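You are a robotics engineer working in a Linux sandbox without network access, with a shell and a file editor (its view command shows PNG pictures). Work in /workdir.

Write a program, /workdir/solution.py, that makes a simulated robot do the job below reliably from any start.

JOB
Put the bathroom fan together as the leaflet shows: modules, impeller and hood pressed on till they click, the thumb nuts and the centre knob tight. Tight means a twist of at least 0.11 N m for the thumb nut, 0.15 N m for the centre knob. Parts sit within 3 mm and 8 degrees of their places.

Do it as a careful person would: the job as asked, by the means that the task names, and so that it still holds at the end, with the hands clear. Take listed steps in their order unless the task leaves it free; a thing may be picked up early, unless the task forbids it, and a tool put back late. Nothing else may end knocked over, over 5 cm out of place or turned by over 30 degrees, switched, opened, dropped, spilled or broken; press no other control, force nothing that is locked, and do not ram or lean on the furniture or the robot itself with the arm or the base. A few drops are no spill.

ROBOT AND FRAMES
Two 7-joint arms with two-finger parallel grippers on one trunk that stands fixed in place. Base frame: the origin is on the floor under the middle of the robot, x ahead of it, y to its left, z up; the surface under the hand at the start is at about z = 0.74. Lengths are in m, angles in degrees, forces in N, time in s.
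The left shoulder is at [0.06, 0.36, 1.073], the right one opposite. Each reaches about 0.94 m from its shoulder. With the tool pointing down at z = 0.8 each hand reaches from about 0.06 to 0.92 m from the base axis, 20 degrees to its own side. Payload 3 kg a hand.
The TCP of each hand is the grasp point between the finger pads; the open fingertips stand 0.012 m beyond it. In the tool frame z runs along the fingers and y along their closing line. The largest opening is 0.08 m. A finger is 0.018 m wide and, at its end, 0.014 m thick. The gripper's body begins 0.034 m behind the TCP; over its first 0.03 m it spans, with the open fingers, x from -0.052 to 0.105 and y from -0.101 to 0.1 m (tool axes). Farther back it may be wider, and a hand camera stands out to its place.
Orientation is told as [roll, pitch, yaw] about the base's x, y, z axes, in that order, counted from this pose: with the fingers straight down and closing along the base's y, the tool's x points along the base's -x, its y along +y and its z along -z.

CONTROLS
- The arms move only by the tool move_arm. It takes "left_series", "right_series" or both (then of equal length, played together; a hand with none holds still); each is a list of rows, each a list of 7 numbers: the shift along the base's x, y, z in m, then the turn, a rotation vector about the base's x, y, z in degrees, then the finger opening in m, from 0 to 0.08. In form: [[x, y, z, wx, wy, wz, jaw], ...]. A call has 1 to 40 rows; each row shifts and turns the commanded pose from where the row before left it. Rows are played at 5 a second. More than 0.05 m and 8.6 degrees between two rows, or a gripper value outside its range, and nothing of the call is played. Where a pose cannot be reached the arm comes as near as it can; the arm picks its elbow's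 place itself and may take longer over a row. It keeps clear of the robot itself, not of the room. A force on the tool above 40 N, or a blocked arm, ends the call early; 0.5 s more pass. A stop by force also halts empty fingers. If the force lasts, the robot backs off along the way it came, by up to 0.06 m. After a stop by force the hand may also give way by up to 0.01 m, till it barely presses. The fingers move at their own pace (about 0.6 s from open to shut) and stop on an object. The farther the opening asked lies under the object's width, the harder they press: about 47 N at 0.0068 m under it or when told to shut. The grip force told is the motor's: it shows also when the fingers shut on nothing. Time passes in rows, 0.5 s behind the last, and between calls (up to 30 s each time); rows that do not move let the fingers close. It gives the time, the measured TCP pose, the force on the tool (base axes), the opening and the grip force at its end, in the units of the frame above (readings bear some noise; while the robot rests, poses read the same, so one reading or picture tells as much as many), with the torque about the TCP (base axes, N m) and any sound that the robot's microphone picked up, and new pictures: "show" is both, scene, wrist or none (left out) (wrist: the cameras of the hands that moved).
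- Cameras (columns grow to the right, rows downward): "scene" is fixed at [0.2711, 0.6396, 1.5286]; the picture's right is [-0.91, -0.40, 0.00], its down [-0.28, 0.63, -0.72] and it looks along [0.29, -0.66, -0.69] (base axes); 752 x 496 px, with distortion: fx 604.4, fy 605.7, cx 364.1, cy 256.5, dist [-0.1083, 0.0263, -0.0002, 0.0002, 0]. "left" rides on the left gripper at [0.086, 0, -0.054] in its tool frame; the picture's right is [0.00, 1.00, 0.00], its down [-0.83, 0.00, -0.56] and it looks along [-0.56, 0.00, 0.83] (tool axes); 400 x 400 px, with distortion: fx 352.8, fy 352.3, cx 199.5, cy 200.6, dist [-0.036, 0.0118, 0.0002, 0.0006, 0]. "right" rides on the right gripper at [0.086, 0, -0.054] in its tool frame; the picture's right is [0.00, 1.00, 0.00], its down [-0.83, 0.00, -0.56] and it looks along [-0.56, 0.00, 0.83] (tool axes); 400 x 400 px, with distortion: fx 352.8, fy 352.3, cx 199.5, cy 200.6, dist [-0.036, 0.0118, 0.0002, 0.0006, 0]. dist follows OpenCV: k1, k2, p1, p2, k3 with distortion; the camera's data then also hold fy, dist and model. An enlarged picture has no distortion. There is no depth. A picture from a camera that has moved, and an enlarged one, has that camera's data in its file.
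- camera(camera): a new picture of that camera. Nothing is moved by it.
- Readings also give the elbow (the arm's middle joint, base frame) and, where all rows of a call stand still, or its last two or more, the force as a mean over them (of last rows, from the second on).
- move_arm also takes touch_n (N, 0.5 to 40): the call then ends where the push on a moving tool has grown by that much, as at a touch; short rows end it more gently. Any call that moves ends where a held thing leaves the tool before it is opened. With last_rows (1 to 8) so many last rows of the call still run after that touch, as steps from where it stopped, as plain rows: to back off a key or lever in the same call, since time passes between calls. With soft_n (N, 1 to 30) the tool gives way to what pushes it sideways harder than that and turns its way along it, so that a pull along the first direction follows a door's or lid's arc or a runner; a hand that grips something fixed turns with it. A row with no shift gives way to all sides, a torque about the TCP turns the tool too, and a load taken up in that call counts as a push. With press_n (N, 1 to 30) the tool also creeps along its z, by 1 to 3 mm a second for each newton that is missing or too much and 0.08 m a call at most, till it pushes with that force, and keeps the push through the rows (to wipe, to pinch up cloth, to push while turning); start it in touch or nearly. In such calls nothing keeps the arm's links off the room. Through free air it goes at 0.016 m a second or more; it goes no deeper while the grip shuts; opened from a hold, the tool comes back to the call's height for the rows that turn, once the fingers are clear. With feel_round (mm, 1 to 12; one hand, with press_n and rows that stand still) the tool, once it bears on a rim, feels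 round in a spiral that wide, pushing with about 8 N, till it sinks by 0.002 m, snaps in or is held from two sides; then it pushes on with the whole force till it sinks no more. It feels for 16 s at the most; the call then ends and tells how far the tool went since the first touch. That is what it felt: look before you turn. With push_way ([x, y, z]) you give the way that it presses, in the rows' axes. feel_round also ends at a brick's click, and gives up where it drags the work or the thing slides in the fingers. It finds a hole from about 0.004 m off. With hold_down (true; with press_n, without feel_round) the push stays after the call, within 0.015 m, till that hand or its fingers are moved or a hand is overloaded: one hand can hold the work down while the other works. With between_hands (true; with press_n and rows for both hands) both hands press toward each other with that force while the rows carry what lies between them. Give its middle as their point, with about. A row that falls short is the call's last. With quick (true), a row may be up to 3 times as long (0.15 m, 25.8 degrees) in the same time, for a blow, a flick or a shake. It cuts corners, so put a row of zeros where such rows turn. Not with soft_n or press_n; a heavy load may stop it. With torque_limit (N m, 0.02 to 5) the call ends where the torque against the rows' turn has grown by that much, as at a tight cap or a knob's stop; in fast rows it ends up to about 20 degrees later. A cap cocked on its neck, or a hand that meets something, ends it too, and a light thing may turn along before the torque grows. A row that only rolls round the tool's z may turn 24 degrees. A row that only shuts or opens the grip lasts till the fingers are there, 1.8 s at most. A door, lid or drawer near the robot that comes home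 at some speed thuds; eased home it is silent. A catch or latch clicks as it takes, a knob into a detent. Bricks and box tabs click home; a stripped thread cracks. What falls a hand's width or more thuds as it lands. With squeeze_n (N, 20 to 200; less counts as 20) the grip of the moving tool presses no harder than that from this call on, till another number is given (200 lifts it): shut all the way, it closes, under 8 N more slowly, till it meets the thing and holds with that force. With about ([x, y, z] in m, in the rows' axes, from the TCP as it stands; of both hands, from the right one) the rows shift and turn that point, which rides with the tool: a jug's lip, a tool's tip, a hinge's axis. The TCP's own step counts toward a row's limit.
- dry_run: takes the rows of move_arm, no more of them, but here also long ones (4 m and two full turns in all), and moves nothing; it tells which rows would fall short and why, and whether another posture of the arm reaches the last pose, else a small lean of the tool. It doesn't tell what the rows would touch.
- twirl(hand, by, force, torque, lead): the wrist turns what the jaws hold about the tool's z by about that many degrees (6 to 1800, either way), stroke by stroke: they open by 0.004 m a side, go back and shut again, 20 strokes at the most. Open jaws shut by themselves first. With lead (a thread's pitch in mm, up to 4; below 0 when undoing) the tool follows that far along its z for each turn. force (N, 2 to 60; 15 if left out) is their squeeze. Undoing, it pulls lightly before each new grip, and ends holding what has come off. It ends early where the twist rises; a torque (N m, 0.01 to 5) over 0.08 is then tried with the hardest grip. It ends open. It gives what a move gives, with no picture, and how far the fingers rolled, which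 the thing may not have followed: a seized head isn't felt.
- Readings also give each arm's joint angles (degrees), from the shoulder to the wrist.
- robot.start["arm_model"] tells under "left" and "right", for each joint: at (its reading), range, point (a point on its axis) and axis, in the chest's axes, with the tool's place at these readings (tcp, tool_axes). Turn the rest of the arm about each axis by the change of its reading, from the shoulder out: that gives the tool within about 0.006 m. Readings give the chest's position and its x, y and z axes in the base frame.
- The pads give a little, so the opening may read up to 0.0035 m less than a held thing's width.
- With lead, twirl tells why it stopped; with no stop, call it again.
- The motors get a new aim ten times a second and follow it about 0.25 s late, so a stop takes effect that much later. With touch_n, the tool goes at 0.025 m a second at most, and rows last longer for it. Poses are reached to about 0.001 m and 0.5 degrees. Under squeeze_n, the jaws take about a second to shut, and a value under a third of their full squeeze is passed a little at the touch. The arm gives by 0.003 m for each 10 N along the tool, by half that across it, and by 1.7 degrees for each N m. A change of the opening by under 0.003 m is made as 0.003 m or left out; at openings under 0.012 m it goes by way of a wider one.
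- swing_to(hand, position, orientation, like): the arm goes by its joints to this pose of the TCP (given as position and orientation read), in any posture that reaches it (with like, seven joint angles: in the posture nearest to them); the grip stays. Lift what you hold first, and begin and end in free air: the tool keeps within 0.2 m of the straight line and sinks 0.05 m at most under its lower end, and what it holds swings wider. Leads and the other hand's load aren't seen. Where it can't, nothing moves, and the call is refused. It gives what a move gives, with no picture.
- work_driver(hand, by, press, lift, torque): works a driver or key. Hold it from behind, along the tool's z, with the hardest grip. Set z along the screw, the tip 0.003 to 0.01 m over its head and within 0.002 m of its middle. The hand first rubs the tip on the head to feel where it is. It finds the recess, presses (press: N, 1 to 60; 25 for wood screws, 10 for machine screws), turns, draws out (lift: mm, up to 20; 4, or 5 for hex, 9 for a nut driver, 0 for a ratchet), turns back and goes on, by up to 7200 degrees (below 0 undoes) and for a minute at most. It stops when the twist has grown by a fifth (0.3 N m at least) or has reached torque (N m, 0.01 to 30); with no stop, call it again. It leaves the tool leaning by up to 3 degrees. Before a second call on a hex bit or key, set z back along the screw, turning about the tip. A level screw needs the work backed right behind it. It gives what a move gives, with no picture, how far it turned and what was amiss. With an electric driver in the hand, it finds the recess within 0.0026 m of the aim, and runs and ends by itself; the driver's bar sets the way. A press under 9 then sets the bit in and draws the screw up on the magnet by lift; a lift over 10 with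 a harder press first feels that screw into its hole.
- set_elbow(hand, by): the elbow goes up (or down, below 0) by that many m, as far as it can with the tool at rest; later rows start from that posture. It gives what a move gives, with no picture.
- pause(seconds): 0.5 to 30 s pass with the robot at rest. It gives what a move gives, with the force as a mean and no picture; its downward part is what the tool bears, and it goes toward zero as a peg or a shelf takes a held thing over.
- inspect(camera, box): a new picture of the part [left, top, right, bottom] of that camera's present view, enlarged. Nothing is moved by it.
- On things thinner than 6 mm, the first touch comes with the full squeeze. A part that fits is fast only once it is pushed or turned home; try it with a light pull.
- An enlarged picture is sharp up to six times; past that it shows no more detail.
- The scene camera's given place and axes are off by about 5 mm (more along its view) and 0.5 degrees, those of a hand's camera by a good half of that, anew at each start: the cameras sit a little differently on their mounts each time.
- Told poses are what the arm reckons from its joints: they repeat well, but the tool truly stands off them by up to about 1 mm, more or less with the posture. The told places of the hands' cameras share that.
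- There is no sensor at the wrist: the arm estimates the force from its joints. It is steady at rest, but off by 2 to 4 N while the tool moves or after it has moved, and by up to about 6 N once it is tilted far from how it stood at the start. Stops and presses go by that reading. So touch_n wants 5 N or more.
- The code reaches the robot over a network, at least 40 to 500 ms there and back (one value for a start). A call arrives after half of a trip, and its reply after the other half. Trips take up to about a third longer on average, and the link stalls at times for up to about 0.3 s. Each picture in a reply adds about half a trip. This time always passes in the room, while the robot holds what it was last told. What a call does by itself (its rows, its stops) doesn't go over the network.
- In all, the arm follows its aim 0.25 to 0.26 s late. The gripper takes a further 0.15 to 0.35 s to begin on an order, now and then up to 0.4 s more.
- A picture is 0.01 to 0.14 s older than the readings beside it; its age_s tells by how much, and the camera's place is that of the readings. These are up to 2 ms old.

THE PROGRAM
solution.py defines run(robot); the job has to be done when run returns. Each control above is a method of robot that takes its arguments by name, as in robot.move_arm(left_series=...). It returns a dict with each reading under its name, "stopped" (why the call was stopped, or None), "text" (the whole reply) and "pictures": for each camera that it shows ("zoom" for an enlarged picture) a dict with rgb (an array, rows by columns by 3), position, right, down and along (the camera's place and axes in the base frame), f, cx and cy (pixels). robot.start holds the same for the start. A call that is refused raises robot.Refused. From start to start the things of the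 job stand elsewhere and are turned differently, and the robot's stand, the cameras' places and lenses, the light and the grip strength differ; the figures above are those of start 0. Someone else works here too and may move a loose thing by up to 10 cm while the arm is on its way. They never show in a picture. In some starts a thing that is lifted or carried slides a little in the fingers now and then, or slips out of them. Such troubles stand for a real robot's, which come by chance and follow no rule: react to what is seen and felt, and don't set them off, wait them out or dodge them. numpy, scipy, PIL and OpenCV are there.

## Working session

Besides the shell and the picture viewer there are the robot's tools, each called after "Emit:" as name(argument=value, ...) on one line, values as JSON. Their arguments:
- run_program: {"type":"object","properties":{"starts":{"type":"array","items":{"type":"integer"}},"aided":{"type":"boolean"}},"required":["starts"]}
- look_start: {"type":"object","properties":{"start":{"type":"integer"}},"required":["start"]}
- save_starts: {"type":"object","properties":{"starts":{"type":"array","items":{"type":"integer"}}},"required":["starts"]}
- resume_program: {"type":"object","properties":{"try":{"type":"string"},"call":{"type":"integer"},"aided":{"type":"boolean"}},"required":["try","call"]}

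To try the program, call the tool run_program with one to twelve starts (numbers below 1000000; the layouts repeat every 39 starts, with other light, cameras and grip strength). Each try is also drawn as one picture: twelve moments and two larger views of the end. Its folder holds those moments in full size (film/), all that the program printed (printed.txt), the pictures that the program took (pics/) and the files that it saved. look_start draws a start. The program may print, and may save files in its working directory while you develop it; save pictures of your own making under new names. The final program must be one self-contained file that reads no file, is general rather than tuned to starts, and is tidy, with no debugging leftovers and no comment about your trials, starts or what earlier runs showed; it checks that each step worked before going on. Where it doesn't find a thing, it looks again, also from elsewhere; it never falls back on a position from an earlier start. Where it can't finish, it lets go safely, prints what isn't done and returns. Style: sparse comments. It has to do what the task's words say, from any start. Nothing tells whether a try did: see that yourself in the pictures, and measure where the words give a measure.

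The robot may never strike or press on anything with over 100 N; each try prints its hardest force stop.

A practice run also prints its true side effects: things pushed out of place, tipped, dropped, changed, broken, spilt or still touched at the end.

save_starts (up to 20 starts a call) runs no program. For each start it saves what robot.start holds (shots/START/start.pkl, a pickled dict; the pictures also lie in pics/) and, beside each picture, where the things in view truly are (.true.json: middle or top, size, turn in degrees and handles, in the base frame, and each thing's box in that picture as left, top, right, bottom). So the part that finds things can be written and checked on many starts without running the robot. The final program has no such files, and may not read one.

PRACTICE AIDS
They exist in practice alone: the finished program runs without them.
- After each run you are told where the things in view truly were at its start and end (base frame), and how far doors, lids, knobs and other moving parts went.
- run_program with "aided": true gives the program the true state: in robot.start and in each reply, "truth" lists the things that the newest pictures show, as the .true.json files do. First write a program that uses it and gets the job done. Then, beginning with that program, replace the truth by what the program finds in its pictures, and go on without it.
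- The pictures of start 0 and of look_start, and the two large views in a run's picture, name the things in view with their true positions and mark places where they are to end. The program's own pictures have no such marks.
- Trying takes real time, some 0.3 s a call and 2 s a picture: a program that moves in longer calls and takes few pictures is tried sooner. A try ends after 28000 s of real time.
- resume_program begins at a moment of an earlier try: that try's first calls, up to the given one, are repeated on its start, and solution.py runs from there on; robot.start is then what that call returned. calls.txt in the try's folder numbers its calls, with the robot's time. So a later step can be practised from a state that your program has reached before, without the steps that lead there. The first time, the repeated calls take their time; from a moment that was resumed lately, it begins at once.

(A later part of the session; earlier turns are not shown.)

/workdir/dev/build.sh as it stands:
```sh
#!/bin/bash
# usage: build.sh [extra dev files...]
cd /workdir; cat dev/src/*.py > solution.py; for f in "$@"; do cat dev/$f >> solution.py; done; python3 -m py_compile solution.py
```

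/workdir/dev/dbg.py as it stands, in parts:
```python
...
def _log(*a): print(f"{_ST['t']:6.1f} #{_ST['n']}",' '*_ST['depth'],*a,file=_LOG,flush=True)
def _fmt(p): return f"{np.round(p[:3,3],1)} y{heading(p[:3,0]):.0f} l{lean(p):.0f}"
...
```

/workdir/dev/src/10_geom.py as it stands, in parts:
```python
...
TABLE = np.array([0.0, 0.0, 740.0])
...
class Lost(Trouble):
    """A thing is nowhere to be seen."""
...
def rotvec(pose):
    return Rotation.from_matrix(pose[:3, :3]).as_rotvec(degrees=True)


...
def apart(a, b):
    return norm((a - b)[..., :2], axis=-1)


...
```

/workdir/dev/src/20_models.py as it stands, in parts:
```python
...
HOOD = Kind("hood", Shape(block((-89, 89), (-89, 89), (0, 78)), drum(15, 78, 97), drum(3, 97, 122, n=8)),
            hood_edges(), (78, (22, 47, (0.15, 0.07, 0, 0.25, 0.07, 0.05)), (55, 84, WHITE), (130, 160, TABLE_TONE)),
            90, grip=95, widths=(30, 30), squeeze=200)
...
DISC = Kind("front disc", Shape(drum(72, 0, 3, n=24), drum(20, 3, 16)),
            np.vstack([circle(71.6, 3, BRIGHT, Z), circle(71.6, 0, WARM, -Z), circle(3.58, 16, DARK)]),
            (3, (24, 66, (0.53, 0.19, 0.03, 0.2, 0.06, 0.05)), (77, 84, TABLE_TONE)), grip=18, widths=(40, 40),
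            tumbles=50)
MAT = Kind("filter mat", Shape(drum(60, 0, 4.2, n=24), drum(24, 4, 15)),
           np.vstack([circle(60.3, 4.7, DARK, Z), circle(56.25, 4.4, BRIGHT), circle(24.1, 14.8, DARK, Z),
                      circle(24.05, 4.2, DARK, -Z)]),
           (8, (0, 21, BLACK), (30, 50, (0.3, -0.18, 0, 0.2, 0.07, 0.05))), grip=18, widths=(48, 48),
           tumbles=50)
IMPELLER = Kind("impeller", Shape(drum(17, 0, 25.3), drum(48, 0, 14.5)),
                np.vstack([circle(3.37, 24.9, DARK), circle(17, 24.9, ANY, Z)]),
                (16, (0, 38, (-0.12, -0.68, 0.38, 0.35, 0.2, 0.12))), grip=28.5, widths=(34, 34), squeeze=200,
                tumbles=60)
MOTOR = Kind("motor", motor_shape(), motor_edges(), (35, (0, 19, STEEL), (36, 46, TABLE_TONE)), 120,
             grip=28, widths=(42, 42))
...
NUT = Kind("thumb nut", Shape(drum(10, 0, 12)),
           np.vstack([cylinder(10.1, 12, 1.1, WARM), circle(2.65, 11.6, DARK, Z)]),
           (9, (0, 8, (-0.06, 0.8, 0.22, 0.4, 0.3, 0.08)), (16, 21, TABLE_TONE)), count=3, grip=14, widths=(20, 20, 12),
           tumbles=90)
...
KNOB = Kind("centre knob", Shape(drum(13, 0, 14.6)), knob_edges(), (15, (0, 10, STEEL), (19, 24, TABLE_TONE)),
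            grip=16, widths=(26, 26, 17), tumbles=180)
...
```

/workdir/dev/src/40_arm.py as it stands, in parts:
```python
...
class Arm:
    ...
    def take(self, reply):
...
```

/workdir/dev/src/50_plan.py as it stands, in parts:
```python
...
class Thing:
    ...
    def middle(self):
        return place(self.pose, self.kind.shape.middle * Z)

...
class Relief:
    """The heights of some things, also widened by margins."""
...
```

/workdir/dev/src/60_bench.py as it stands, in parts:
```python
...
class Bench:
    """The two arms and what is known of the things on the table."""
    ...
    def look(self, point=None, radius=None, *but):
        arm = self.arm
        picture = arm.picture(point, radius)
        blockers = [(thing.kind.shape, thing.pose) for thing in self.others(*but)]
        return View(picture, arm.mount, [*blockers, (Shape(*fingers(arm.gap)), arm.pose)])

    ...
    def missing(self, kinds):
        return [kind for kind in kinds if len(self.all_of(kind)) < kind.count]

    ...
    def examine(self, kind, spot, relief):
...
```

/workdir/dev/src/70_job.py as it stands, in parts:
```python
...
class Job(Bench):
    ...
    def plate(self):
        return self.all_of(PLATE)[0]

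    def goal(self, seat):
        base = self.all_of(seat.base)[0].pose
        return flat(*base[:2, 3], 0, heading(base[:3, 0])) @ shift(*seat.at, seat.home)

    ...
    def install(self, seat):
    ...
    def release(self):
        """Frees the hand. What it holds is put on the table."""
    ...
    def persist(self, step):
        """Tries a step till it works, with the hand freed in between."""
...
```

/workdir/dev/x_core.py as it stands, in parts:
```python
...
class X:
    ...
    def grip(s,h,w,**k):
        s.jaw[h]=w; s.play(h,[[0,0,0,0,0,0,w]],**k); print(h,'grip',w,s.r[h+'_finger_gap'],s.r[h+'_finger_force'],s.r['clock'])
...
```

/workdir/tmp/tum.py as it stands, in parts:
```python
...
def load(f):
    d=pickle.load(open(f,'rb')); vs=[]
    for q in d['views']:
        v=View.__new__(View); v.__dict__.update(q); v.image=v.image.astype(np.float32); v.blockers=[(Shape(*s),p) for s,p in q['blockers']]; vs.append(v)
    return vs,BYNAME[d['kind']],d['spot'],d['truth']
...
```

```bash
cd /workdir; cat > dev/t27.py <<'E'

_RNG={}; _LEFT={MOTOR:1,IMPELLER:3,HOOD:3,MAT:2,DISC:2,KNOB:2}; _FAR={MOTOR:90,IMPELLER:90,HOOD:120,MAT:100,DISC:100,KNOB:50}
def _truth(kind): return [(np.round(np.array(t['centre'])*1000-TABLE),t['tilt']) for t in _ST['truth'] if t['name'].replace('fan ','')==kind.name]
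_in0=Job.insert
def _insert(s,seat,spin):
    rng=_RNG.setdefault(0,np.random.default_rng(int(s.plate.middle[0]*10)))
    if _LEFT.get(seat.kind,0)>0:
        _LEFT[seat.kind]-=1; s.arm.drop=(max(0,rng.uniform(-.2,1))*_FAR[seat.kind],s.goal(seat)[:3,3])
    return _in0(s,seat,spin)
Job.insert=_insert
_pl0=Arm.play
def _play(s,poses,**o):
    k=getattr(s,'drop',None)
    if k is None or not s.load or len(poses)<3: return _pl0(s,poses,**o)
    s.drop=None; d=np.array([apart((p@s.hold)[:3,3],k[1]) for p in poses]); goal=k[1]; k=int(np.argmax(d<=k[0]+.5)); poses=poses[:k+3]
    rows=[np.r_[(b-a)[:3,3]/1000,rotvec(b@inv(a)),(s.width+8)/1000*(i>=k)].round(7).tolist() for i,(a,b) in enumerate(zip([s.aim,*poses],poses))]
    s.take(s.robot.move_arm(**{s.side+'_series':rows+[[0]*6+[(s.width+8)/1000]]*3})); s.aim=s.pose
    _log('TEST DROP',s.load.kind.name,k,f"d {d[k]:.0f}",_fmt(s.load.pose),'seat',goal); s.grip(0); s.stop='the held thing left the tool'
    return False
Arm.play=_play
_ld0=Job.leads
def _leads(s,kind,relief):
    views=[]; look=s.look
    def grab(*a): views.append(look(*a)); return views[-1]
    s.look=grab
    try: r=_ld0(s,kind,relief)
    finally: del s.look
    _log('leads',len(r),'TRUE',_truth(kind)); _ST['want']=_truth(kind) or _ST.get('want')
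    pickle.dump(dict(kind=kind.name,spot=r,truth=_ST['truth'],views=[{**v.__dict__,'image':v.image.round().astype(np.uint8),'blockers':[(q.solids,p) for q,p in v.blockers]} for v in views]),open(f"leads_{_ST['n']}.pkl",'wb'))
    return r
Job.leads=_leads
_ga0=Bench.gather
def _gather(s,kinds,fallen=False):
    if fallen and s.missing(kinds) and kinds[0] in _LEFT:
        _log('MISS',kinds[0].name,_ST.get('want'))
        if _ST.get('want') and (t:=s.examine(kinds[0],_ST['want'][0][0]+(4,-4,3),Relief(s.things))): s.things.append(t)
        else: _log('UNSEEN'); raise Lost('unseen '+kinds[0].name)
    return _ga0(s,kinds,fallen)
Bench.gather=_gather
_sc0=Job.screw
Job.screw=lambda s,t: None if t.kind is NUT else _sc0(s,t)
def _assemble(s):
    s.persist(s.survey)
    for seat in s.seats:
        try: s.persist(lambda: s.install(seat))
        except Trouble as e:
            print('GAVE UP',seat.kind.name); _log('GAVE UP'); seat.done=True; s.release()
            if seat.kind in(HOOD,MOTOR): raise
Job.assemble=_assemble
E
dev/build.sh dbg.py t27.py
```

```text
(no output)
```

Emit:
run_program(starts=[117,120,123,126,129,131], aided=true)

```text
start 117: the program ran to its end; ended at 1287 s after 750 calls; force stops 4, the hardest at 44 N; side effects: none; picture: runs/051_start117/film.png
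truly, at the start (base frame, m): fan back plate middle [0.643, -0.136, 0.758], turned -74.0 degrees; rubber bush middle [0.507, 0.246, 0.745], turned -17.0 degrees; rubber bush middle [0.482, -0.21, 0.745], turned 127.0 degrees; rubber bush middle [0.508, 0.056, 0.745], turned -85.0 degrees; fan motor middle [0.659, 0.05, 0.769], turned -90.0 degrees; capacitor middle [0.457, -0.005, 0.757], turned -139.0 degrees; filter mat middle [0.865, -0.491, 0.748], turned 101.0 degrees; front disc middle [0.486, -0.35, 0.748], turned 80.0 degrees; thumb nut middle [0.501, 0.134, 0.746], turned -161.0 degrees; thumb nut middle [0.742, 0.102, 0.746], turned 144.0 degrees; thumb nut middle [0.525, 0.021, 0.746], turned 91.0 degrees; impeller middle [0.731, 0.26, 0.753], turned -150.0 degrees; timer module middle [0.743, 0.039, 0.751], turned -174.0 degrees; humidity module middle [0.469, -0.158, 0.751], turned -82.0 degrees; fan hood middle [0.676, -0.385, 0.801], turned -91.0 degrees; fan leaflet middle [0.923, -0.174, 0.873], turned -102.0 degrees
truly, at the end (base frame, m): fan back plate middle [0.613, -0.115, 0.758], turned -75.0 degrees; rubber bush middle [0.599, -0.169, 0.755], turned -47.0 degrees; rubber bush middle [0.574, -0.077, 0.755], turned -98.0 degrees; fan motor middle [0.627, -0.113, 0.777], turned -75.0 degrees; capacitor middle [0.554, -0.132, 0.761], turned -154.0 degrees; filter mat middle [0.865, -0.491, 0.748], turned 101.0 degrees; thumb nut middle [0.599, -0.168, 0.774], turned 168.0 degrees; thumb nut middle [0.574, -0.076, 0.774], turned 132.0 degrees; thumb nut middle [0.666, -0.101, 0.774], turned 123.0 degrees; impeller middle [0.627, -0.082, 0.787], turned -143.0 degrees; timer module middle [0.654, -0.049, 0.764], turned 105.0 degrees; humidity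 module middle [0.682, -0.152, 0.763], turned -75.0 degrees; fan hood middle [0.511, 0.159, 0.801], turned -45.0 degrees
the right hand was stopped: the held thing left the tool
the left hand was stopped: the held thing left the tool
the impeller cannot be reached
the impeller cannot be reached
the impeller cannot be reached
the impeller cannot be reached
the impeller cannot be reached
the impeller cannot be reached
the impeller cannot be reached
GAVE UP impeller
the right hand was stopped: the held thing left the tool
the left hand was stopped: the held thing left the tool
the left hand was stopped: the held thing left the tool
the hood has not clicked
the left hand was stopped: stopped in row 1 (left hand): the force on the tool passed its limit at 40 N (the readings are from after the stop); the commanded pose is now the measured one
the hood has not clicked
the hood has not clicked
the hood has not clicked
GAVE UP hood
giving up
not done: filter mat, front disc, centre knob

start 120: the program ran to its end; ended at 1520 s after 896 calls; force stops 0; side effects: wr fan knob on the floor; picture: runs/051_start120/film.png
truly, at the start (base frame, m): fan back plate middle [0.663, 0.043, 0.758], turned -89.0 degrees; rubber bush middle [0.79, 0.141, 0.745], turned 128.0 degrees; rubber bush middle [0.508, 0.376, 0.745], turned 49.0 degrees; rubber bush middle [0.528, 0.103, 0.745], turned -153.0 degrees; fan motor middle [0.716, 0.242, 0.769], turned -28.0 degrees; capacitor middle [0.611, 0.449, 0.757], turned 12.0 degrees; filter mat middle [0.841, -0.36, 0.748], turned 76.0 degrees; front disc middle [0.573, -0.173, 0.748], turned -83.0 degrees; thumb nut middle [0.601, 0.338, 0.746], turned 50.0 degrees; thumb nut middle [0.567, 0.276, 0.746],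 turned -6.0 degrees; thumb nut middle [0.488, 0.245, 0.746], turned 59.0 degrees; impeller middle [0.787, 0.449, 0.753], turned 146.0 degrees; timer module middle [0.513, 0.183, 0.751], turned 151.0 degrees; humidity module middle [0.496, 0.471, 0.751], turned -147.0 degrees; fan hood middle [0.775, -0.172, 0.801], turned -95.0 degrees; centre knob middle [0.549, -0.31, 0.749], turned -119.0 degrees
truly, at the end (base frame, m): fan back plate middle [0.641, 0.074, 0.758], turned -88.0 degrees; rubber bush middle [0.615, 0.025, 0.755], turned 95.0 degrees; rubber bush middle [0.696, 0.076, 0.755], turned 49.0 degrees; rubber bush middle [0.612, 0.12, 0.755], turned 149.0 degrees; fan motor middle [0.655, 0.074, 0.777], turned -88.0 degrees; capacitor middle [0.58, 0.072, 0.761], turned 13.0 degrees; filter mat middle [0.64, 0.075, 0.83], turned 152.0 degrees; front disc middle [0.641, 0.075, 0.848], turned -64.0 degrees; thumb nut middle [0.615, 0.026, 0.774], turned 41.0 degrees; thumb nut middle [0.611, 0.121, 0.774], turned -1.0 degrees; thumb nut middle [0.696, 0.076, 0.774], turned 70.0 degrees; impeller middle [0.653, 0.116, 0.782], turned 95.0 degrees; timer module middle [0.696, 0.13, 0.763], turned 92.0 degrees; fan hood middle [0.641, 0.074, 0.805], turned -88.0 degrees
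the left hand was stopped: the held thing left the tool
the left hand was stopped: the held thing left the tool
the left hand was stopped: the held thing left the tool
the left hand was stopped: the held thing left the tool
the impeller cannot be reached
the impeller cannot be reached
the impeller cannot be reached
the impeller cannot be reached
the impeller cannot be reached
GAVE UP impeller
the right hand was stopped: the held thing left the tool
the left hand was stopped: the held thing left the tool
the left hand was stopped: the held thing left the tool
the right hand was stopped: the held thing left the tool
the left hand was stopped: the held thing left the tool
the right hand was stopped: the held thing left the tool
the right hand was stopped: the held thing left the tool
the right hand was stopped: the held thing left the tool
unseen centre knob
unseen centre knob
GAVE UP centre knob
the fan is together

start 123: the program ran to its end; ended at 4980 s after 2618 calls; force stops 2, the hardest at 44 N; side effects: none; picture: runs/051_start123/film.png
truly, at the start (base frame, m): fan back plate middle [0.643, 0.025, 0.758], turned -93.0 degrees; rubber bush middle [0.552, 0.172, 0.745], turned 171.0 degrees; rubber bush middle [0.803, 0.214, 0.745], turned -130.0 degrees; rubber bush middle [0.713, 0.2, 0.745], turned -113.0 degrees; fan motor middle [0.538, 0.278, 0.769], turned 96.0 degrees; capacitor middle [0.651, 0.21, 0.757], turned 86.0 degrees; filter mat middle [0.545, -0.361, 0.748], turned 94.0 degrees; front disc middle [0.537, -0.173, 0.748], turned -179.0 degrees; thumb nut middle [0.768, 0.342, 0.746], turned -21.0 degrees; thumb nut middle [0.793, 0.057, 0.746], turned 162.0 degrees; thumb nut middle [0.81, 0.399, 0.746],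 turned -9.0 degrees; impeller middle [0.57, 0.498, 0.753], turned 153.0 degrees; timer module middle [0.705, 0.277, 0.751], turned -166.0 degrees; humidity module middle [0.761, 0.466, 0.751], turned -84.0 degrees; fan hood middle [0.741, -0.222, 0.801], turned -87.0 degrees; centre knob middle [0.496, -0.048, 0.749], turned 129.0 degrees
truly, at the end (base frame, m): fan back plate middle [0.646, 0.028, 0.758], turned -92.0 degrees; rubber bush middle [0.62, 0.076, 0.755], turned 169.0 degrees; rubber bush middle [0.616, -0.019, 0.755], turned 170.0 degrees; rubber bush middle [0.7, 0.025, 0.755], turned -109.0 degrees; fan motor middle [0.639, 0.039, 0.777], turned 28.0 degrees; capacitor middle [0.585, 0.03, 0.761], turned 84.0 degrees; filter mat middle [0.646, 0.028, 0.83], turned 101.0 degrees; front disc middle [0.645, 0.028, 0.848], turned -178.0 degrees; thumb nut middle [0.701, 0.026, 0.774], turned -21.0 degrees; thumb nut middle [0.616, -0.019, 0.774], turned 103.0 degrees; thumb nut middle [0.62, 0.077, 0.774], turned -48.0 degrees; impeller middle [0.654, 0.073, 0.785], turned 113.0 degrees; timer module middle [0.705, 0.079, 0.763], turned 88.0 degrees; humidity module middle [0.701, -0.027, 0.763], turned 88.0 degrees; fan hood middle [0.646, 0.028, 0.805], turned -92.0 degrees; centre knob middle [0.721, 0.201, 0.749], turned 13.0 degrees
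the left hand was stopped: the held thing left the tool
the left hand was stopped: the held thing left the tool
the impeller cannot be reached
the impeller cannot be reached
the impeller cannot be reached
the impeller cannot be reached
the impeller cannot be reached
the impeller cannot be reached
the impeller cannot be reached
GAVE UP impeller
the right hand was stopped: the held thing left the tool
the left hand was stopped: the held thing left the tool
the left hand was stopped: the held thing left the tool
the hood has not clicked
the hood has not clicked
the right hand was stopped: the held thing left the tool
the left hand was stopped: the held thing left the tool
the right hand was stopped: the held thing left the tool
the right hand was stopped: the held thing left the tool
the right hand was stopped: the held thing left the tool
cannot get hold of the centre knob
cannot get hold of the centre knob
cannot get hold of the centre knob
cannot get hold of the centre knob
cannot get hold of the centre knob
cannot get hold of the centre knob
cannot get hold of the centre knob
GAVE UP centre knob
the fan is together

start 126: the program ran to its end; ended at 1472 s after 875 calls; force stops 0; side effects: none; picture: runs/051_start126/film.png
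truly, at the start (base frame, m): fan back plate middle [0.625, 0.059, 0.758], turned -82.0 degrees; rubber bush middle [0.493, 0.15, 0.745], turned -160.0 degrees; rubber bush middle [0.468, 0.107, 0.745], turned -151.0 degrees; rubber bush middle [0.559, 0.229, 0.745], turned 13.0 degrees; fan motor middle [0.679, 0.279, 0.769], turned -72.0 degrees; capacitor middle [0.569, 0.276, 0.757], turned -8.0 degrees; filter mat middle [0.834, -0.39, 0.748], turned -87.0 degrees; front disc middle [0.522, -0.134, 0.748], turned -1.0 degrees; thumb nut middle [0.823, 0.25, 0.746], turned 92.0 degrees; thumb nut middle [0.817, 0.114, 0.746], turned -128.0 degrees; thumb nut middle [0.785, 0.513, 0.746], turned -113.0 degrees; impeller middle [0.664, 0.422, 0.753], turned -75.0 degrees; timer module middle [0.537, 0.414, 0.751], turned 159.0 degrees; humidity module middle [0.829, 0.402, 0.751], turned -160.0 degrees; fan hood middle [0.722, -0.165, 0.801], turned -99.0 degrees; centre knob middle [0.625, -0.401, 0.749], turned -170.0 degrees
truly, at the end (base frame, m): fan back plate middle [0.652, 0.111, 0.758], turned -80.0 degrees; rubber bush middle [0.705, 0.12, 0.755], turned -138.0 degrees; rubber bush middle [0.632, 0.059, 0.755], turned 37.0 degrees; fan motor middle [0.665, 0.113, 0.777], turned -80.0 degrees; capacitor middle [0.591, 0.101, 0.761], turned 2.0 degrees; front disc middle [0.651, 0.112, 0.848], turned 72.0 degrees; thumb nut middle [0.617, 0.153, 0.774], turned 89.0 degrees; thumb nut middle [0.632, 0.059, 0.774], turned 160.0 degrees; impeller middle [0.652, 0.152, 0.783], turned -118.0 degrees; humidity module middle [0.716, 0.068, 0.763], turned 99.0 degrees; fan hood middle [0.652, 0.111, 0.805], turned -80.0 degrees; centre knob middle [0.648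, 0.062, 0.852], turned -134.0 degrees
the left hand was stopped: the held thing left the tool
the left hand was stopped: the held thing left the tool
the impeller cannot be reached
the impeller cannot be reached
the impeller cannot be reached
the impeller cannot be reached
the impeller cannot be reached
the impeller cannot be reached
the impeller cannot be reached
GAVE UP impeller
the right hand was stopped: the held thing left the tool
the left hand was stopped: the held thing left the tool
the left hand was stopped: the held thing left the tool
the right hand was stopped: the held thing left the tool
the left hand was stopped: the held thing left the tool
the left hand was stopped: the held thing left the tool
the left hand was stopped: the held thing left the tool
the right hand was stopped: the held thing left the tool
unseen centre knob
unseen centre knob
GAVE UP centre knob
the fan is together

start 129: the program ran to its end; ended at 1970 s after 1079 calls; force stops 0; side effects: none; picture: runs/051_start129/film.png
truly, at the start (base frame, m): fan back plate middle [0.615, -0.054, 0.758], turned -93.0 degrees; rubber bush middle [0.474, 0.128, 0.745], turned 173.0 degrees; rubber bush middle [0.666, 0.091, 0.745], turned -142.0 degrees; rubber bush middle [0.427, -0.089, 0.745], turned 8.0 degrees; fan motor middle [0.753, 0.131, 0.769], turned 99.0 degrees; capacitor middle [0.463, 0.089, 0.757], turned 121.0 degrees; filter mat middle [0.817, -0.463, 0.748], turned 63.0 degrees; front disc middle [0.472, -0.262, 0.748], turned 94.0 degrees; thumb nut middle [0.475, 0.027, 0.746], turned -65.0 degrees; thumb nut middle [0.6, 0.123, 0.746], turned 127.0 degrees; thumb nut middle [0.548, 0.405, 0.746], turned 162.0 degrees; impeller middle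 [0.726, 0.323, 0.753], turned 6.0 degrees; timer module middle [0.63, 0.331, 0.751], turned -106.0 degrees; humidity module middle [0.482, 0.288, 0.751], turned -90.0 degrees; fan hood middle [0.684, -0.266, 0.801], turned 87.0 degrees; centre knob middle [0.475, -0.422, 0.749], turned 16.0 degrees
truly, at the end (base frame, m): fan back plate middle [0.588, -0.006, 0.758], turned -93.0 degrees; rubber bush middle [0.562, 0.043, 0.755], turned 172.0 degrees; rubber bush middle [0.558, -0.053, 0.755], turned -158.0 degrees; fan motor middle [0.58, -0.018, 0.777], turned 147.0 degrees; capacitor middle [0.527, -0.003, 0.761], turned 148.0 degrees; filter mat middle [0.817, -0.463, 0.748], turned 63.0 degrees; front disc middle [0.472, -0.262, 0.748], turned 94.0 degrees; thumb nut middle [0.558, -0.052, 0.774], turned -143.0 degrees; thumb nut middle [0.643, -0.009, 0.774], turned 151.0 degrees; thumb nut middle [0.563, 0.043, 0.774], turned 127.0 degrees; impeller middle [0.603, 0.062, 0.769], turned -76.0 degrees; timer module middle [0.648, 0.044, 0.763], turned 87.0 degrees; humidity module middle [0.642, -0.062, 0.763], turned -93.0 degrees; fan hood middle [0.699, -0.259, 0.801], turned 60.0 degrees
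cannot find the hood
the left hand was stopped: the held thing left the tool
the left hand was stopped: the held thing left the tool
the left hand was stopped: the held thing left the tool
the left hand was stopped: stopped in row 3 (left hand): the force on the tool changed by as much as was asked; the commanded pose now lies on the row's line, as far along as the tool got
the left hand was stopped: stopped in row 3 (left hand): the force on the tool changed by as much as was asked; the commanded pose now lies on the row's line, as far along as the tool got
the left hand was stopped: stopped in row 3 (left hand): the force on the tool changed by as much as was asked; the commanded pose now lies on the row's line, as far along as the tool got
the left hand was stopped: stopped in row 3 (left hand): the force on the tool changed by as much as was asked; the commanded pose now lies on the row's line, as far along as the tool got
the right hand was stopped: stopped in row 3 (right hand): the force on the tool changed by as much as was asked; the commanded pose now lies on the row's line, as far along as the tool got
the fingers did not close on the impeller
GAVE UP impeller
the right hand was stopped: the held thing left the tool
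the right hand was stopped: the held thing left the tool
the right hand was stopped: the held thing left the tool
the hood does not go on
the right hand was stopped: stopped in row 5 (right hand): the held thing left the tool; the commanded pose is now the measured one
the hood does not go on
the hood does not go on
the hood does not go on
GAVE UP hood
giving up
not done: filter mat, front disc, centre knob

start 131: the program ran to its end; ended at 302 s after 224 calls; force stops 0; side effects: none; picture: runs/051_start131/film.png
truly, at the start (base frame, m): fan back plate middle [0.734, 0.019, 0.758], turned 152.0 degrees; rubber bush middle [0.5, 0.162, 0.745], turned 67.0 degrees; rubber bush middle [0.463, -0.039, 0.745], turned 70.0 degrees; rubber bush middle [0.657, 0.377, 0.745], turned -137.0 degrees; fan motor middle [0.71, 0.257, 0.769], turned -100.0 degrees; capacitor middle [0.581, 0.084, 0.757], turned -30.0 degrees; filter mat middle [0.739, -0.465, 0.748], turned -167.0 degrees; front disc middle [0.499, -0.185, 0.748], turned -19.0 degrees; thumb nut middle [0.528, 0.035, 0.746], turned 111.0 degrees; thumb nut middle [0.539, -0.008, 0.746], turned 139.0 degrees; thumb nut middle [0.819, 0.321, 0.746], turned 119.0 degrees; impeller middle [0.762, 0.436, 0.753], turned 114.0 degrees; timer module middle [0.542, 0.355, 0.751], turned 160.0 degrees; humidity module middle [0.492, 0.213, 0.751], turned -35.0 degrees; fan hood middle [0.757, -0.241, 0.801], turned -104.0 degrees; centre knob middle [0.574, -0.452, 0.749], turned -108.0 degrees
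truly, at the end (base frame, m): fan back plate middle [0.685, 0.039, 0.758], turned 152.0 degrees; rubber bush middle [0.741, 0.041, 0.755], turned 67.0 degrees; rubber bush middle [0.659, -0.009, 0.755], turned 77.0 degrees; rubber bush middle [0.656, 0.086, 0.755], turned -151.0 degrees; fan motor middle [0.699, 0.039, 0.777], turned -88.0 degrees; capacitor middle [0.581, 0.084, 0.757], turned -30.0 degrees; filter mat middle [0.739, -0.465, 0.748], turned -167.0 degrees; thumb nut middle [0.819, 0.321, 0.746], turned 119.0 degrees; impeller middle [0.762, 0.436, 0.753], turned 114.0 degrees; timer module middle [0.542, 0.355, 0.751], turned 160.0 degrees; humidity module middle [0.492, 0.213, 0.751], turned -35.0 degrees; fan hood middle [0.757, -0.241, 0.801], turned -104.0 degrees; centre knob middle [0.574, -0.452, 0.749], turned -108.0 degrees
the left hand was stopped: the held thing left the tool
unseen motor
unseen motor
GAVE UP motor
giving up
not done: thumb nut, thumb nut, thumb nut, humidity module, timer module, capacitor, impeller, hood, filter mat, front disc, centre knob
```

```bash
cd /workdir; for s in 117 120 123 126 129 131; do echo "== $s"; grep -E "TEST DROP|leads [0-9]|MISS|UNSEEN|tumble 3|GAVE|examine" runs/051_start$s/log.txt | awk '{$1="";print}' | cut -c1-150 | head -42; done 2>&1 | head -190
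```

```text
== 117
 #159 TEST DROP motor 9 d 0 [ 612.1 -117. 47.4] y45 l0 seat [ 612. -116.5 9. ]
 #164 leads 14 TRUE [(array([ 626., -115., 54.]), 0)]
 #184 tumble 3 motor [460.3 161. 30.5] 0.14/470 [446.8 148.7 18.8] y134 l26 err[-157.4 257.7 -9.4] tilt0 3s
 #184 examine None
 #186 leads 16 TRUE [(array([ 626., -115., 54.]), 0)]
 #202 MISS motor [(array([ 626., -115., 54.]), 0)]
 #208 tumble 3 motor [ 630. -119. 57.] 0.78/505 [ 611.3 -119. 25.5] y45 l0 err[-1.2 -0.5 0.3] tilt0 4s
 #208 examine [ 611.3 -119. 25.5] y45 l0
 #400 TEST DROP impeller 15 d 14 [ 609.6 -117. 87.3] y-15 l0 seat [ 610. -117.1 48. ]
 #405 leads 9 TRUE [(array([621., -84., 50.]), 74)]
 #420 tumble 3 impeller [619.8 -81.9 54. ] 0.82/219 [620.8 -95.7 46.6] y-178 l72 err[-0.3 0.3 0.5] tilt74 2s
 #420 examine [620.8 -95.7 46.6] y-179 l72
 #432 GAVE UP
 #443 TEST DROP hood 11 d 0 [ 609.4 -117.5 87.3] y15 l0 seat [ 609. -117.7 4. ]
 #448 leads 11 TRUE [(array([ 615., -135., 72.]), 6)]
 #465 tumble 3 hood [ 615.2 -134.9 72.4] 0.99/571 [ 613. -129.9 12.5] y16 l6 err[-0.4 -0.6 1.2] tilt6 6s
 #465 examine [ 613. -129.9 12.5] y16 l6
 #484 TEST DROP hood 10 d 54 [ 609. -117.6 110.5] y15 l0 seat [ 609.6 -117.1 4. ]
 #489 leads 13 TRUE [(array([633., -96., 83.]), 11)]
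 #508 tumble 3 hood [633.4 -96.8 82.9] 0.96/625 [ 624.7 -104.5 23.3] y-166 l11 err[ 0.2 -0.5 0.2] tilt11 7s
 #508 examine [ 624.7 -104.5 23.3] y-166 l11
 #526 TEST DROP hood 12 d 0 [ 608.6 -117.4 87. ] y-164 l0 seat [ 609.6 -117.3 4. ]
 #531 leads 12 TRUE [(array([ 594., -122., 73.]), 6)]
 #549 tumble 3 hood [ 593.7 -121.4 73.1] 0.97/634 [ 599.4 -120.2 11.9] y14 l6 err[-0.3 0.3 -0.4] tilt6 7s
 #549 examine [ 599.4 -120.2 11.9] y14 l6
 #602 leads 16 TRUE [(array([510., 150., 61.]), 0)]
 #624 tumble 3 hood [509.5 150.4 61.5] 0.98/608 [509.6 150.1 0.2] y45 l0 err[-0.3 0.2 0.2] tilt0 5s
 #624 examine [509.7 150.2 0. ] y45 l0
 #654 leads 13 TRUE [(array([510., 149., 61.]), 0)]
 #673 tumble 3 hood [510. 149.6 60.9] 0.97/591 [509.9 148.7 0.8] y45 l0 err[-0. -0.3 0.8] tilt0 6s
 #673 examine [510. 148.7 0. ] y45 l0
 #702 leads 13 TRUE [(array([510., 160., 61.]), 0)]
 #721 tumble 3 hood [509.8 160.7 61.1] 0.98/591 [509.7 159.6 1. ] y45 l0 err[-0.3 -0.4 1. ] tilt0 5s
 #721 examine [509.7 159.6 0. ] y45 l0
 #740 GAVE UP
== 120
 #132 TEST DROP motor 12 d 51 [652.9 89.7 50.9] y40 l0 seat [644.1 66.6 9. ]
 #137 leads 15 TRUE [(array([675., 117., 34.]), 4)]
 #154 leads 15 TRUE [(array([675., 117., 34.]), 4)]
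 #169 MISS motor [(array([675., 117., 34.]), 4)]
 #175 tumble 3 motor [679. 113. 37.] 0.88/504 [660.3 115.2 5.6] y49 l4 err[-0.2 1.4 0.3] tilt4 3s
 #175 examine [660.3 115.2 5.6] y49 l4
 #344 TEST DROP impeller 16 d 0 [641.2 74.3 86.9] y-29 l0 seat [641.3 74.4 48. ]
 #349 leads 10 TRUE [(array([642., 72., 62.]), 0)]
 #365 tumble 3 impeller [645.2 66.9 77.3] 0.99/222 [642.5 72.9 48.9] y-160 l1 err[ 0.4 1.1 -0.4] tilt0 2s
 #365 examine [642.5 72.9 48.9] y-134 l1
 #383 TEST DROP impeller 10 d 0 [641. 74.5 87.1] y-134 l0 seat [641.6 74.3 48. ]
 #388 leads 8 TRUE [(array([657., 95., 62.]), 46)]
 #402 tumble 3 impeller [586.7 24.2 24.4] 0.51/102 [573.2 13.7 7.1] y-8 l58 err[-84.9 -91.9 -48.1] tilt46 2s
 #402 examine None
 #408 tumble 3 impeller [667.2 136.6 15.9] 0.24/123 [656.1 141.8 4.2] y-8 l57 err[ -2.4 36.3 -51. ] tilt46 2s
 #408 examine None
 #414 tumble 3 impeller [657.6 95.3 63.6] 0.79/223 [659.2 87.1 52.8] y-169 l44 err[ 0.7 0.9 -0.2] tilt46 2s
 #414 examine [659.2 87.1 52.8] y-170 l44
 #426 leads 9 TRUE [(array([664., 278., 13.]), 0)]
 #441 tumble 3 impeller [670.7 271.6 24. ] 0.93/221 [664.7 278.7 -0.1] y178 l0 err[ 0.7 0.7 -0.5] tilt0 1s
 #441 examine [664.7 278.7 0. ] y-53 l0
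 #448 TEST DROP impeller 9 d 0 [641.7 74. 86.6] y-58 l0 seat [641.5 74.3 48. ]
 #453 leads 8 TRUE [(array([636., 123., 51.]), 60)]
 #467 tumble 3 impeller [622.9 157.7 16.4] 0.46/122 [624.2 176.4 6.3] y2 l61 err[-11.3 42.4 -38.5] tilt60 2s
 #467 examine None
 #473 tumble 3 impeller [650. 108.8 19.3] 0.50/176 [632.3 117.9 41.9] y139 l47 err[ 2.4 2. -0.5] tilt60 2s
 #473 examine None
 #479 tumble 3 impeller [655.4 102.1 8.3] 0.42/171 [670.9 124.6 29. ] y-85 l62 err[ 23.8 0.5 -16. ] tilt60 2s
 #479 examine None
 #481 leads 10 TRUE [(array([636., 123., 51.]), 60)]
 #497 tumble 3 impeller [644.4 114. 31.5] 0.76/170 [628.5 115.5 45.8] y140 l63 err[0.2 0.6 0.6] tilt60 2s
 #497 examine [628.5 115.5 45.8] y137 l63
 #505 GAVE UP
 #515 TEST DROP hood 11 d 13 [642.4 72.9 108.8] y3 l0 seat [641.7 73.4 4. ]
 #520 leads 13 TRUE [(array([649., 80., 81.]), 0)]
 #539 tumble 3 hood [649.4 80.4 81.7] 0.97/591 [648.8 81. 20.4] y11 l0 err[-0.1 1. 0.4] tilt0 6s
 #539 examine [648.8 81. 20.4] y11 l0
 #558 TEST DROP hood 11 d 68 [640.1 87.4 109.1] y3 l0 seat [641.7 73.7 4. ]
 #563 leads 12 TRUE [(array([668., 134., 82.]), 13)]
 #581 tumble 3 hood [668.5 135.2 81.8] 0.98/570 [664.5 121.8 23.2] y-97 l13 err[-0.1 1.4 0.5] tilt13 6s
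 #581 examine [664.5 121.8 23.2] y-97 l13
 #599 TEST DROP hood 13 d 27 [641.3 74.1 108.8] y-88 l0 seat [641.6 74. 4. ]
== 123
 #175 TEST DROP motor 11 d 0 [645.9 23.1 47.4] y27 l0 seat [645.2 22.6 9. ]
 #180 leads 15 TRUE [(array([641., 37., 54.]), 0)]
 #201 tumble 3 motor [647.5 24. 53.1] 0.85/504 [647.1 24.7 25.6] y-92 l0 err[-0.3 0.2 0.3] tilt0 4s
 #201 examine [647.1 24.7 25.6] y-92 l0
 #393 TEST DROP impeller 18 d 14 [646.8 27.5 86.2] y-47 l0 seat [646.8 26.8 48. ]
 #398 leads 10 TRUE [(array([657., 63., 48.]), 48)]
 #414 tumble 3 impeller [672.4 64.8 47. ] 0.64/224 [650.2 55.8 40.5] y120 l47 err[-0.8 -0.1 1.1] tilt48 2s
 #414 examine [650.2 55.8 40.5] y140 l47
 #426 GAVE UP
 #436 TEST DROP hood 11 d 0 [646.6 26.1 79.4] y-2 l0 seat [646.4 26.2 4. ]
 #441 leads 8 TRUE [(array([631., 44., 79.]), 8)]
 #455 tumble 3 hood [630.7 44.5 79.5] 0.98/604 [636.7 38.2 18.7] y-92 l8 err[-0.2 0.7 0.1] tilt8 7s
 #455 examine [636.7 38.2 18.7] y-92 l8
 #474 TEST DROP hood 10 d 53 [646.5 26.1 98.7] y-92 l0 seat [646.6 25.9 4. ]
 #479 leads 11 TRUE [(array([649., 70., 80.]), 14)]
 #496 tumble 3 hood [645.3 75.1 87.2] 0.98/595 [648.5 56.2 21. ] y178 l13 err[0.2 0.2 0.3] tilt14 7s
 #496 examine [648.5 56.2 21. ] y178 l13
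 #514 TEST DROP hood 9 d 80 [648.3 53.4 99.1] y-179 l0 seat [646.6 25.9 4. ]
 #519 leads 8 TRUE [(array([640., 101., 80.]), 13)]
 #533 tumble 3 hood [639.6 101.2 79.7] 0.99/643 [642.5 87.4 20.3] y-168 l13 err[-0.3 -0.1 -0.2] tilt13 6s
 #533 examine [642.5 87.4 20.3] y-168 l13
 #573 leads 13 TRUE [(array([651., 321., 61.]), 0)]
 #592 tumble 3 hood [651.4 321.6 60.7] 0.97/609 [651. 321.2 -0. ] y29 l0 err[ 0.1 0.1 -0. ] tilt0 6s
 #592 examine [651.1 321.1 0. ] y29 l0
 #619 leads 11 TRUE [(array([652., 322., 61.]), 0)]
 #636 tumble 3 hood [652.2 321.9 61. ] 0.98/615 [651.9 321.8 0.1] y30 l0 err[ 0.1 -0.3 0.1] tilt0 5s
 #636 examine [652.1 321.7 0. ] y30 l0
 #666 TEST DROP filter mat 15 d 39 [645.7 26.8 146. ] y28 l0 seat [645.6 27.2 82. ]
 #671 leads 10 TRUE [(array([ 636., -133., 10.]), 2)]
 #687 tumble 3 filter mat [ 636.4 -131.9 7.8] 0.94/378 [ 635.4 -132.6 2.8] y-106 l2 err[-0.3 0.5 0.3] tilt2 2s
 #687 examine [ 635.4 -132.6 2.8] y108 l2
 #706 TEST DROP filter mat 13 d 0 [645. 27.2 146.1] y88 l0 seat [645.9 26.9 82. ]
 #711 leads 8 TRUE [(array([646., 27., 90.]), 0)]
 #721 leads 9 TRUE [(array([646., 27., 90.]), 0)]
 #730 examine None
 #730 MISS filter mat [(array([646., 27., 90.]), 0)]
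 #736 tumble 3 filter mat [650. 23. 93.] 0.94/379 [646. 26.5 82.8] y-103 l0 err[ 0. -0.6 0.3] tilt0 2s
 #736 examine [646. 26.5 82.8] y-38 l0
 #771 TEST DROP front disc 12 d 46 [644.9 27.9 145.9] y-2 l0 seat [645.5 28.4 100. ]
 #776 leads 8 TRUE [(array([ 615., -147., 8.]), 0)]
 #790 tumble 3 front disc [ 615.1 -146.3 7.9] 0.95/288 [ 614.9 -146.5 0.1] y-3 l0 err[-0. 0.5 0.1] tilt0 2s
 #790 examine [ 615. -146.5 0. ] y96 l0
== 126
 #135 TEST DROP motor 8 d 13 [655.6 110.6 50.4] y38 l0 seat [655.3 110.1 9. ]
 #140 leads 16 TRUE [(array([667., 116., 54.]), 0)]
 #162 tumble 3 motor [653.8 114.3 53.6] 0.76/507 [653.6 115. 25.5] y-83 l0 err[0.3 0.8 0.3] tilt0 4s
 #162 examine [653.6 115. 25.5] y-83 l0
 #361 TEST DROP impeller 13 d 0 [653.3 110.4 87. ] y-21 l0 seat [652.6 110.3 48. ]
 #366 leads 10 TRUE [(array([655., 146., 48.]), 49)]
 #382 tumble 3 impeller [605. 59.4 28.5] 0.36/91 [635.5 49.8 4.8] y-4 l62 err[ -19.9 -107.4 -37.3] tilt49 2s
 #382 examine None
 #388 tumble 3 impeller [674.6 71. 29.1] 0.36/120 [680.8 75.3 31.3] y7 l61 err[ 27.6 -81.5 -10.6] tilt49 2s
 #388 examine None
 #394 tumble 3 impeller [667.7 156.6 51.9] 0.77/222 [652. 138.5 39.4] y-162 l46 err[0.6 0.9 0.2] tilt49 2s
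 #394 examine [652. 138.5 39.4] y157 l46
 #406 GAVE UP
 #415 leads 11 TRUE [(array([ 767., -115., 61.]), 0)]
 #432 tumble 3 hood [ 765.5 -114.8 62.3] 0.99/660 [ 766.2 -114.5 0.7] y80 l0 err[-0.7 0.7 0.7] tilt0 5s
 #432 examine [ 766.3 -114.3 0. ] y80 l0
 #439 TEST DROP hood 8 d 93 [670.2 74.9 98.4] y96 l0 seat [652.9 111. 4. ]
 #444 leads 12 TRUE [(array([677., 26., 83.]), 16)]
 #462 tumble 3 hood [677.3 26.4 84.2] 1.00/601 [673.7 43.3 25.8] y12 l16 err[0.2 0.7 1.4] tilt16 6s
 #462 examine [673.7 43.3 25.8] y12 l16
 #476 leads 13 TRUE [(array([590., 399., 61.]), 0)]
 #495 tumble 3 hood [590.4 399.6 62.6] 0.97/609 [590.6 399. 0.5] y45 l0 err[ 0.5 -0. 0.5] tilt0 6s
 #495 examine [590.5 399. 0. ] y45 l0
 #502 TEST DROP hood 12 d 0 [652. 112.3 78.7] y9 l0 seat [652.9 111.8 4. ]
 #507 leads 10 TRUE [(array([653., 111., 66.]), 0)]
 #523 tumble 3 hood [653.5 111.7 66.9] 0.98/622 [653.3 111.5 6.2] y9 l0 err[0.2 0.4 1.2] tilt0 6s
 #523 examine [653.3 111.5 6.2] y9 l0
 #541 TEST DROP hood 11 d 14 [652.7 111.1 98.8] y9 l0 seat [652.7 111.6 4. ]
 #546 leads 10 TRUE [(array([653., 111., 66.]), 0)]
 #562 tumble 3 hood [653.8 110.9 66.2] 0.98/645 [653.5 111.7 6. ] y9 l0 err[0.4 0.6 1. ] tilt0 7s
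 #562 examine [653.5 111.7 6. ] y9 l0
 #601 TEST DROP filter mat 18 d 80 [659.9 86.3 140.2] y24 l0 seat [651.6 111.2 82. ]
 #606 leads 8 TRUE [(array([672., 44., 95.]), 13)]
 #620 tumble 3 filter mat [673.7 48.1 90.7] 0.96/385 [672.1 46.4 87.7] y6 l13 err[ 0.4 0.7 -0. ] tilt13 2s
 #620 examine [672.1 46.4 87.7] y10 l13
 #639 TEST DROP filter mat 12 d 12 [651.3 111.2 146. ] y25 l0 seat [651.6 111.7 82. ]
 #644 leads 5 TRUE [(array([652., 111., 90.]), 0)]
 #655 tumble 3 filter mat [658.5 101.2 80.6] 0.98/374 [652. 111.5 82.5] y70 l0 err[0. 0.5 0. ] tilt0 2s
 #655 examine [652. 111.5 82.5] y123 l0
 #691 TEST DROP front disc 15 d 0 [652.5 111.4 145.8] y10 l0 seat [651.9 111.5 100. ]
 #696 leads 5 TRUE [(array([646., 105., 131.]), 34)]
 #707 tumble 3 front disc [716.9 113.9 74. ] 0.19/69 [695.6 95.7 68.1] y151 l50 err[ 52.7 -4.1 -57.8] tilt34 2s
== 129
 #234 leads 15 TRUE [(array([558., 36., 15.]), 0), (array([683., 167., 5.]), 0), (array([638., -16., 15.]), 0)]
 #255 tumble 3 rubber bush [683.4 166.7 5.3] 1.00/180 [683.5 166.4 0.1] y-56 l0 err[ 0.5 -0.6 0.1] tilt0 1s
 #255 examine [683.5 166.4 0. ] y131 l0
 #282 TEST DROP motor 10 d 14 [584.5 -13.7 50.7] y148 l0 seat [584.3 -12.9 9. ]
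 #287 leads 16 TRUE [(array([577., -25., 37.]), 0)]
 #309 tumble 3 motor [584.6 -13.1 37.1] 0.75/470 [584.8 -13.3 8. ] y28 l0 err[ 0.4 -0.2 -0.3] tilt0 3s
 #309 examine [584.8 -13.3 8. ] y28 l0
 #482 TEST DROP impeller 12 d 67 [590.6 -0.1 79.9] y-31 l0 seat [585. -11.6 48. ]
 #487 leads 10 TRUE [(array([606., 56., 37.]), 28)]
 #503 tumble 3 impeller [609.2 48.2 27.4] 0.78/223 [611.5 53.6 25.6] y-87 l27 err[ 0.3 0.1 -0.2] tilt28 2s
 #503 examine [611.5 53.6 25.6] y-116 l27
 #521 TEST DROP impeller 9 d 26 [584.5 -12.4 86.9] y-152 l0 seat [584.6 -12.1 48. ]
 #526 leads 10 TRUE [(array([606., 50., 31.]), 146)]
 #542 tumble 3 impeller [606.6 50.6 30.7] 0.72/222 [612.4 53.2 20. ] y-83 l33 err[ 0.4 -0.1 -0.4] tilt146 2s
 #542 examine [612.4 53.2 20. ] y-62 l33
 #572 GAVE UP
 #581 TEST DROP hood 10 d 28 [587.7 -7.2 79.7] y-3 l0 seat [588.3 -7.2 4. ]
 #586 leads 12 TRUE [(array([600., -30., 89.]), 13)]
 #604 tumble 3 hood [602.8 -24.2 83.7] 0.98/643 [595.9 -15.5 29.8] y1 l14 err[0.3 0.9 0.1] tilt13 6s
 #604 examine [595.9 -15.5 29.8] y1 l14
 #622 TEST DROP hood 10 d 55 [588.5 -7.2 79.8] y-3 l0 seat [588.2 -7. 4. ]
 #627 leads 15 TRUE [(array([615., -84., 76.]), 7)]
 #648 tumble 3 hood [614.6 -83.8 76.8] 0.98/619 [610.9 -76.8 15.8] y76 l7 err[-0.5 0.3 0.4] tilt7 6s
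 #648 examine [610.9 -76.8 15.8] y76 l7
```

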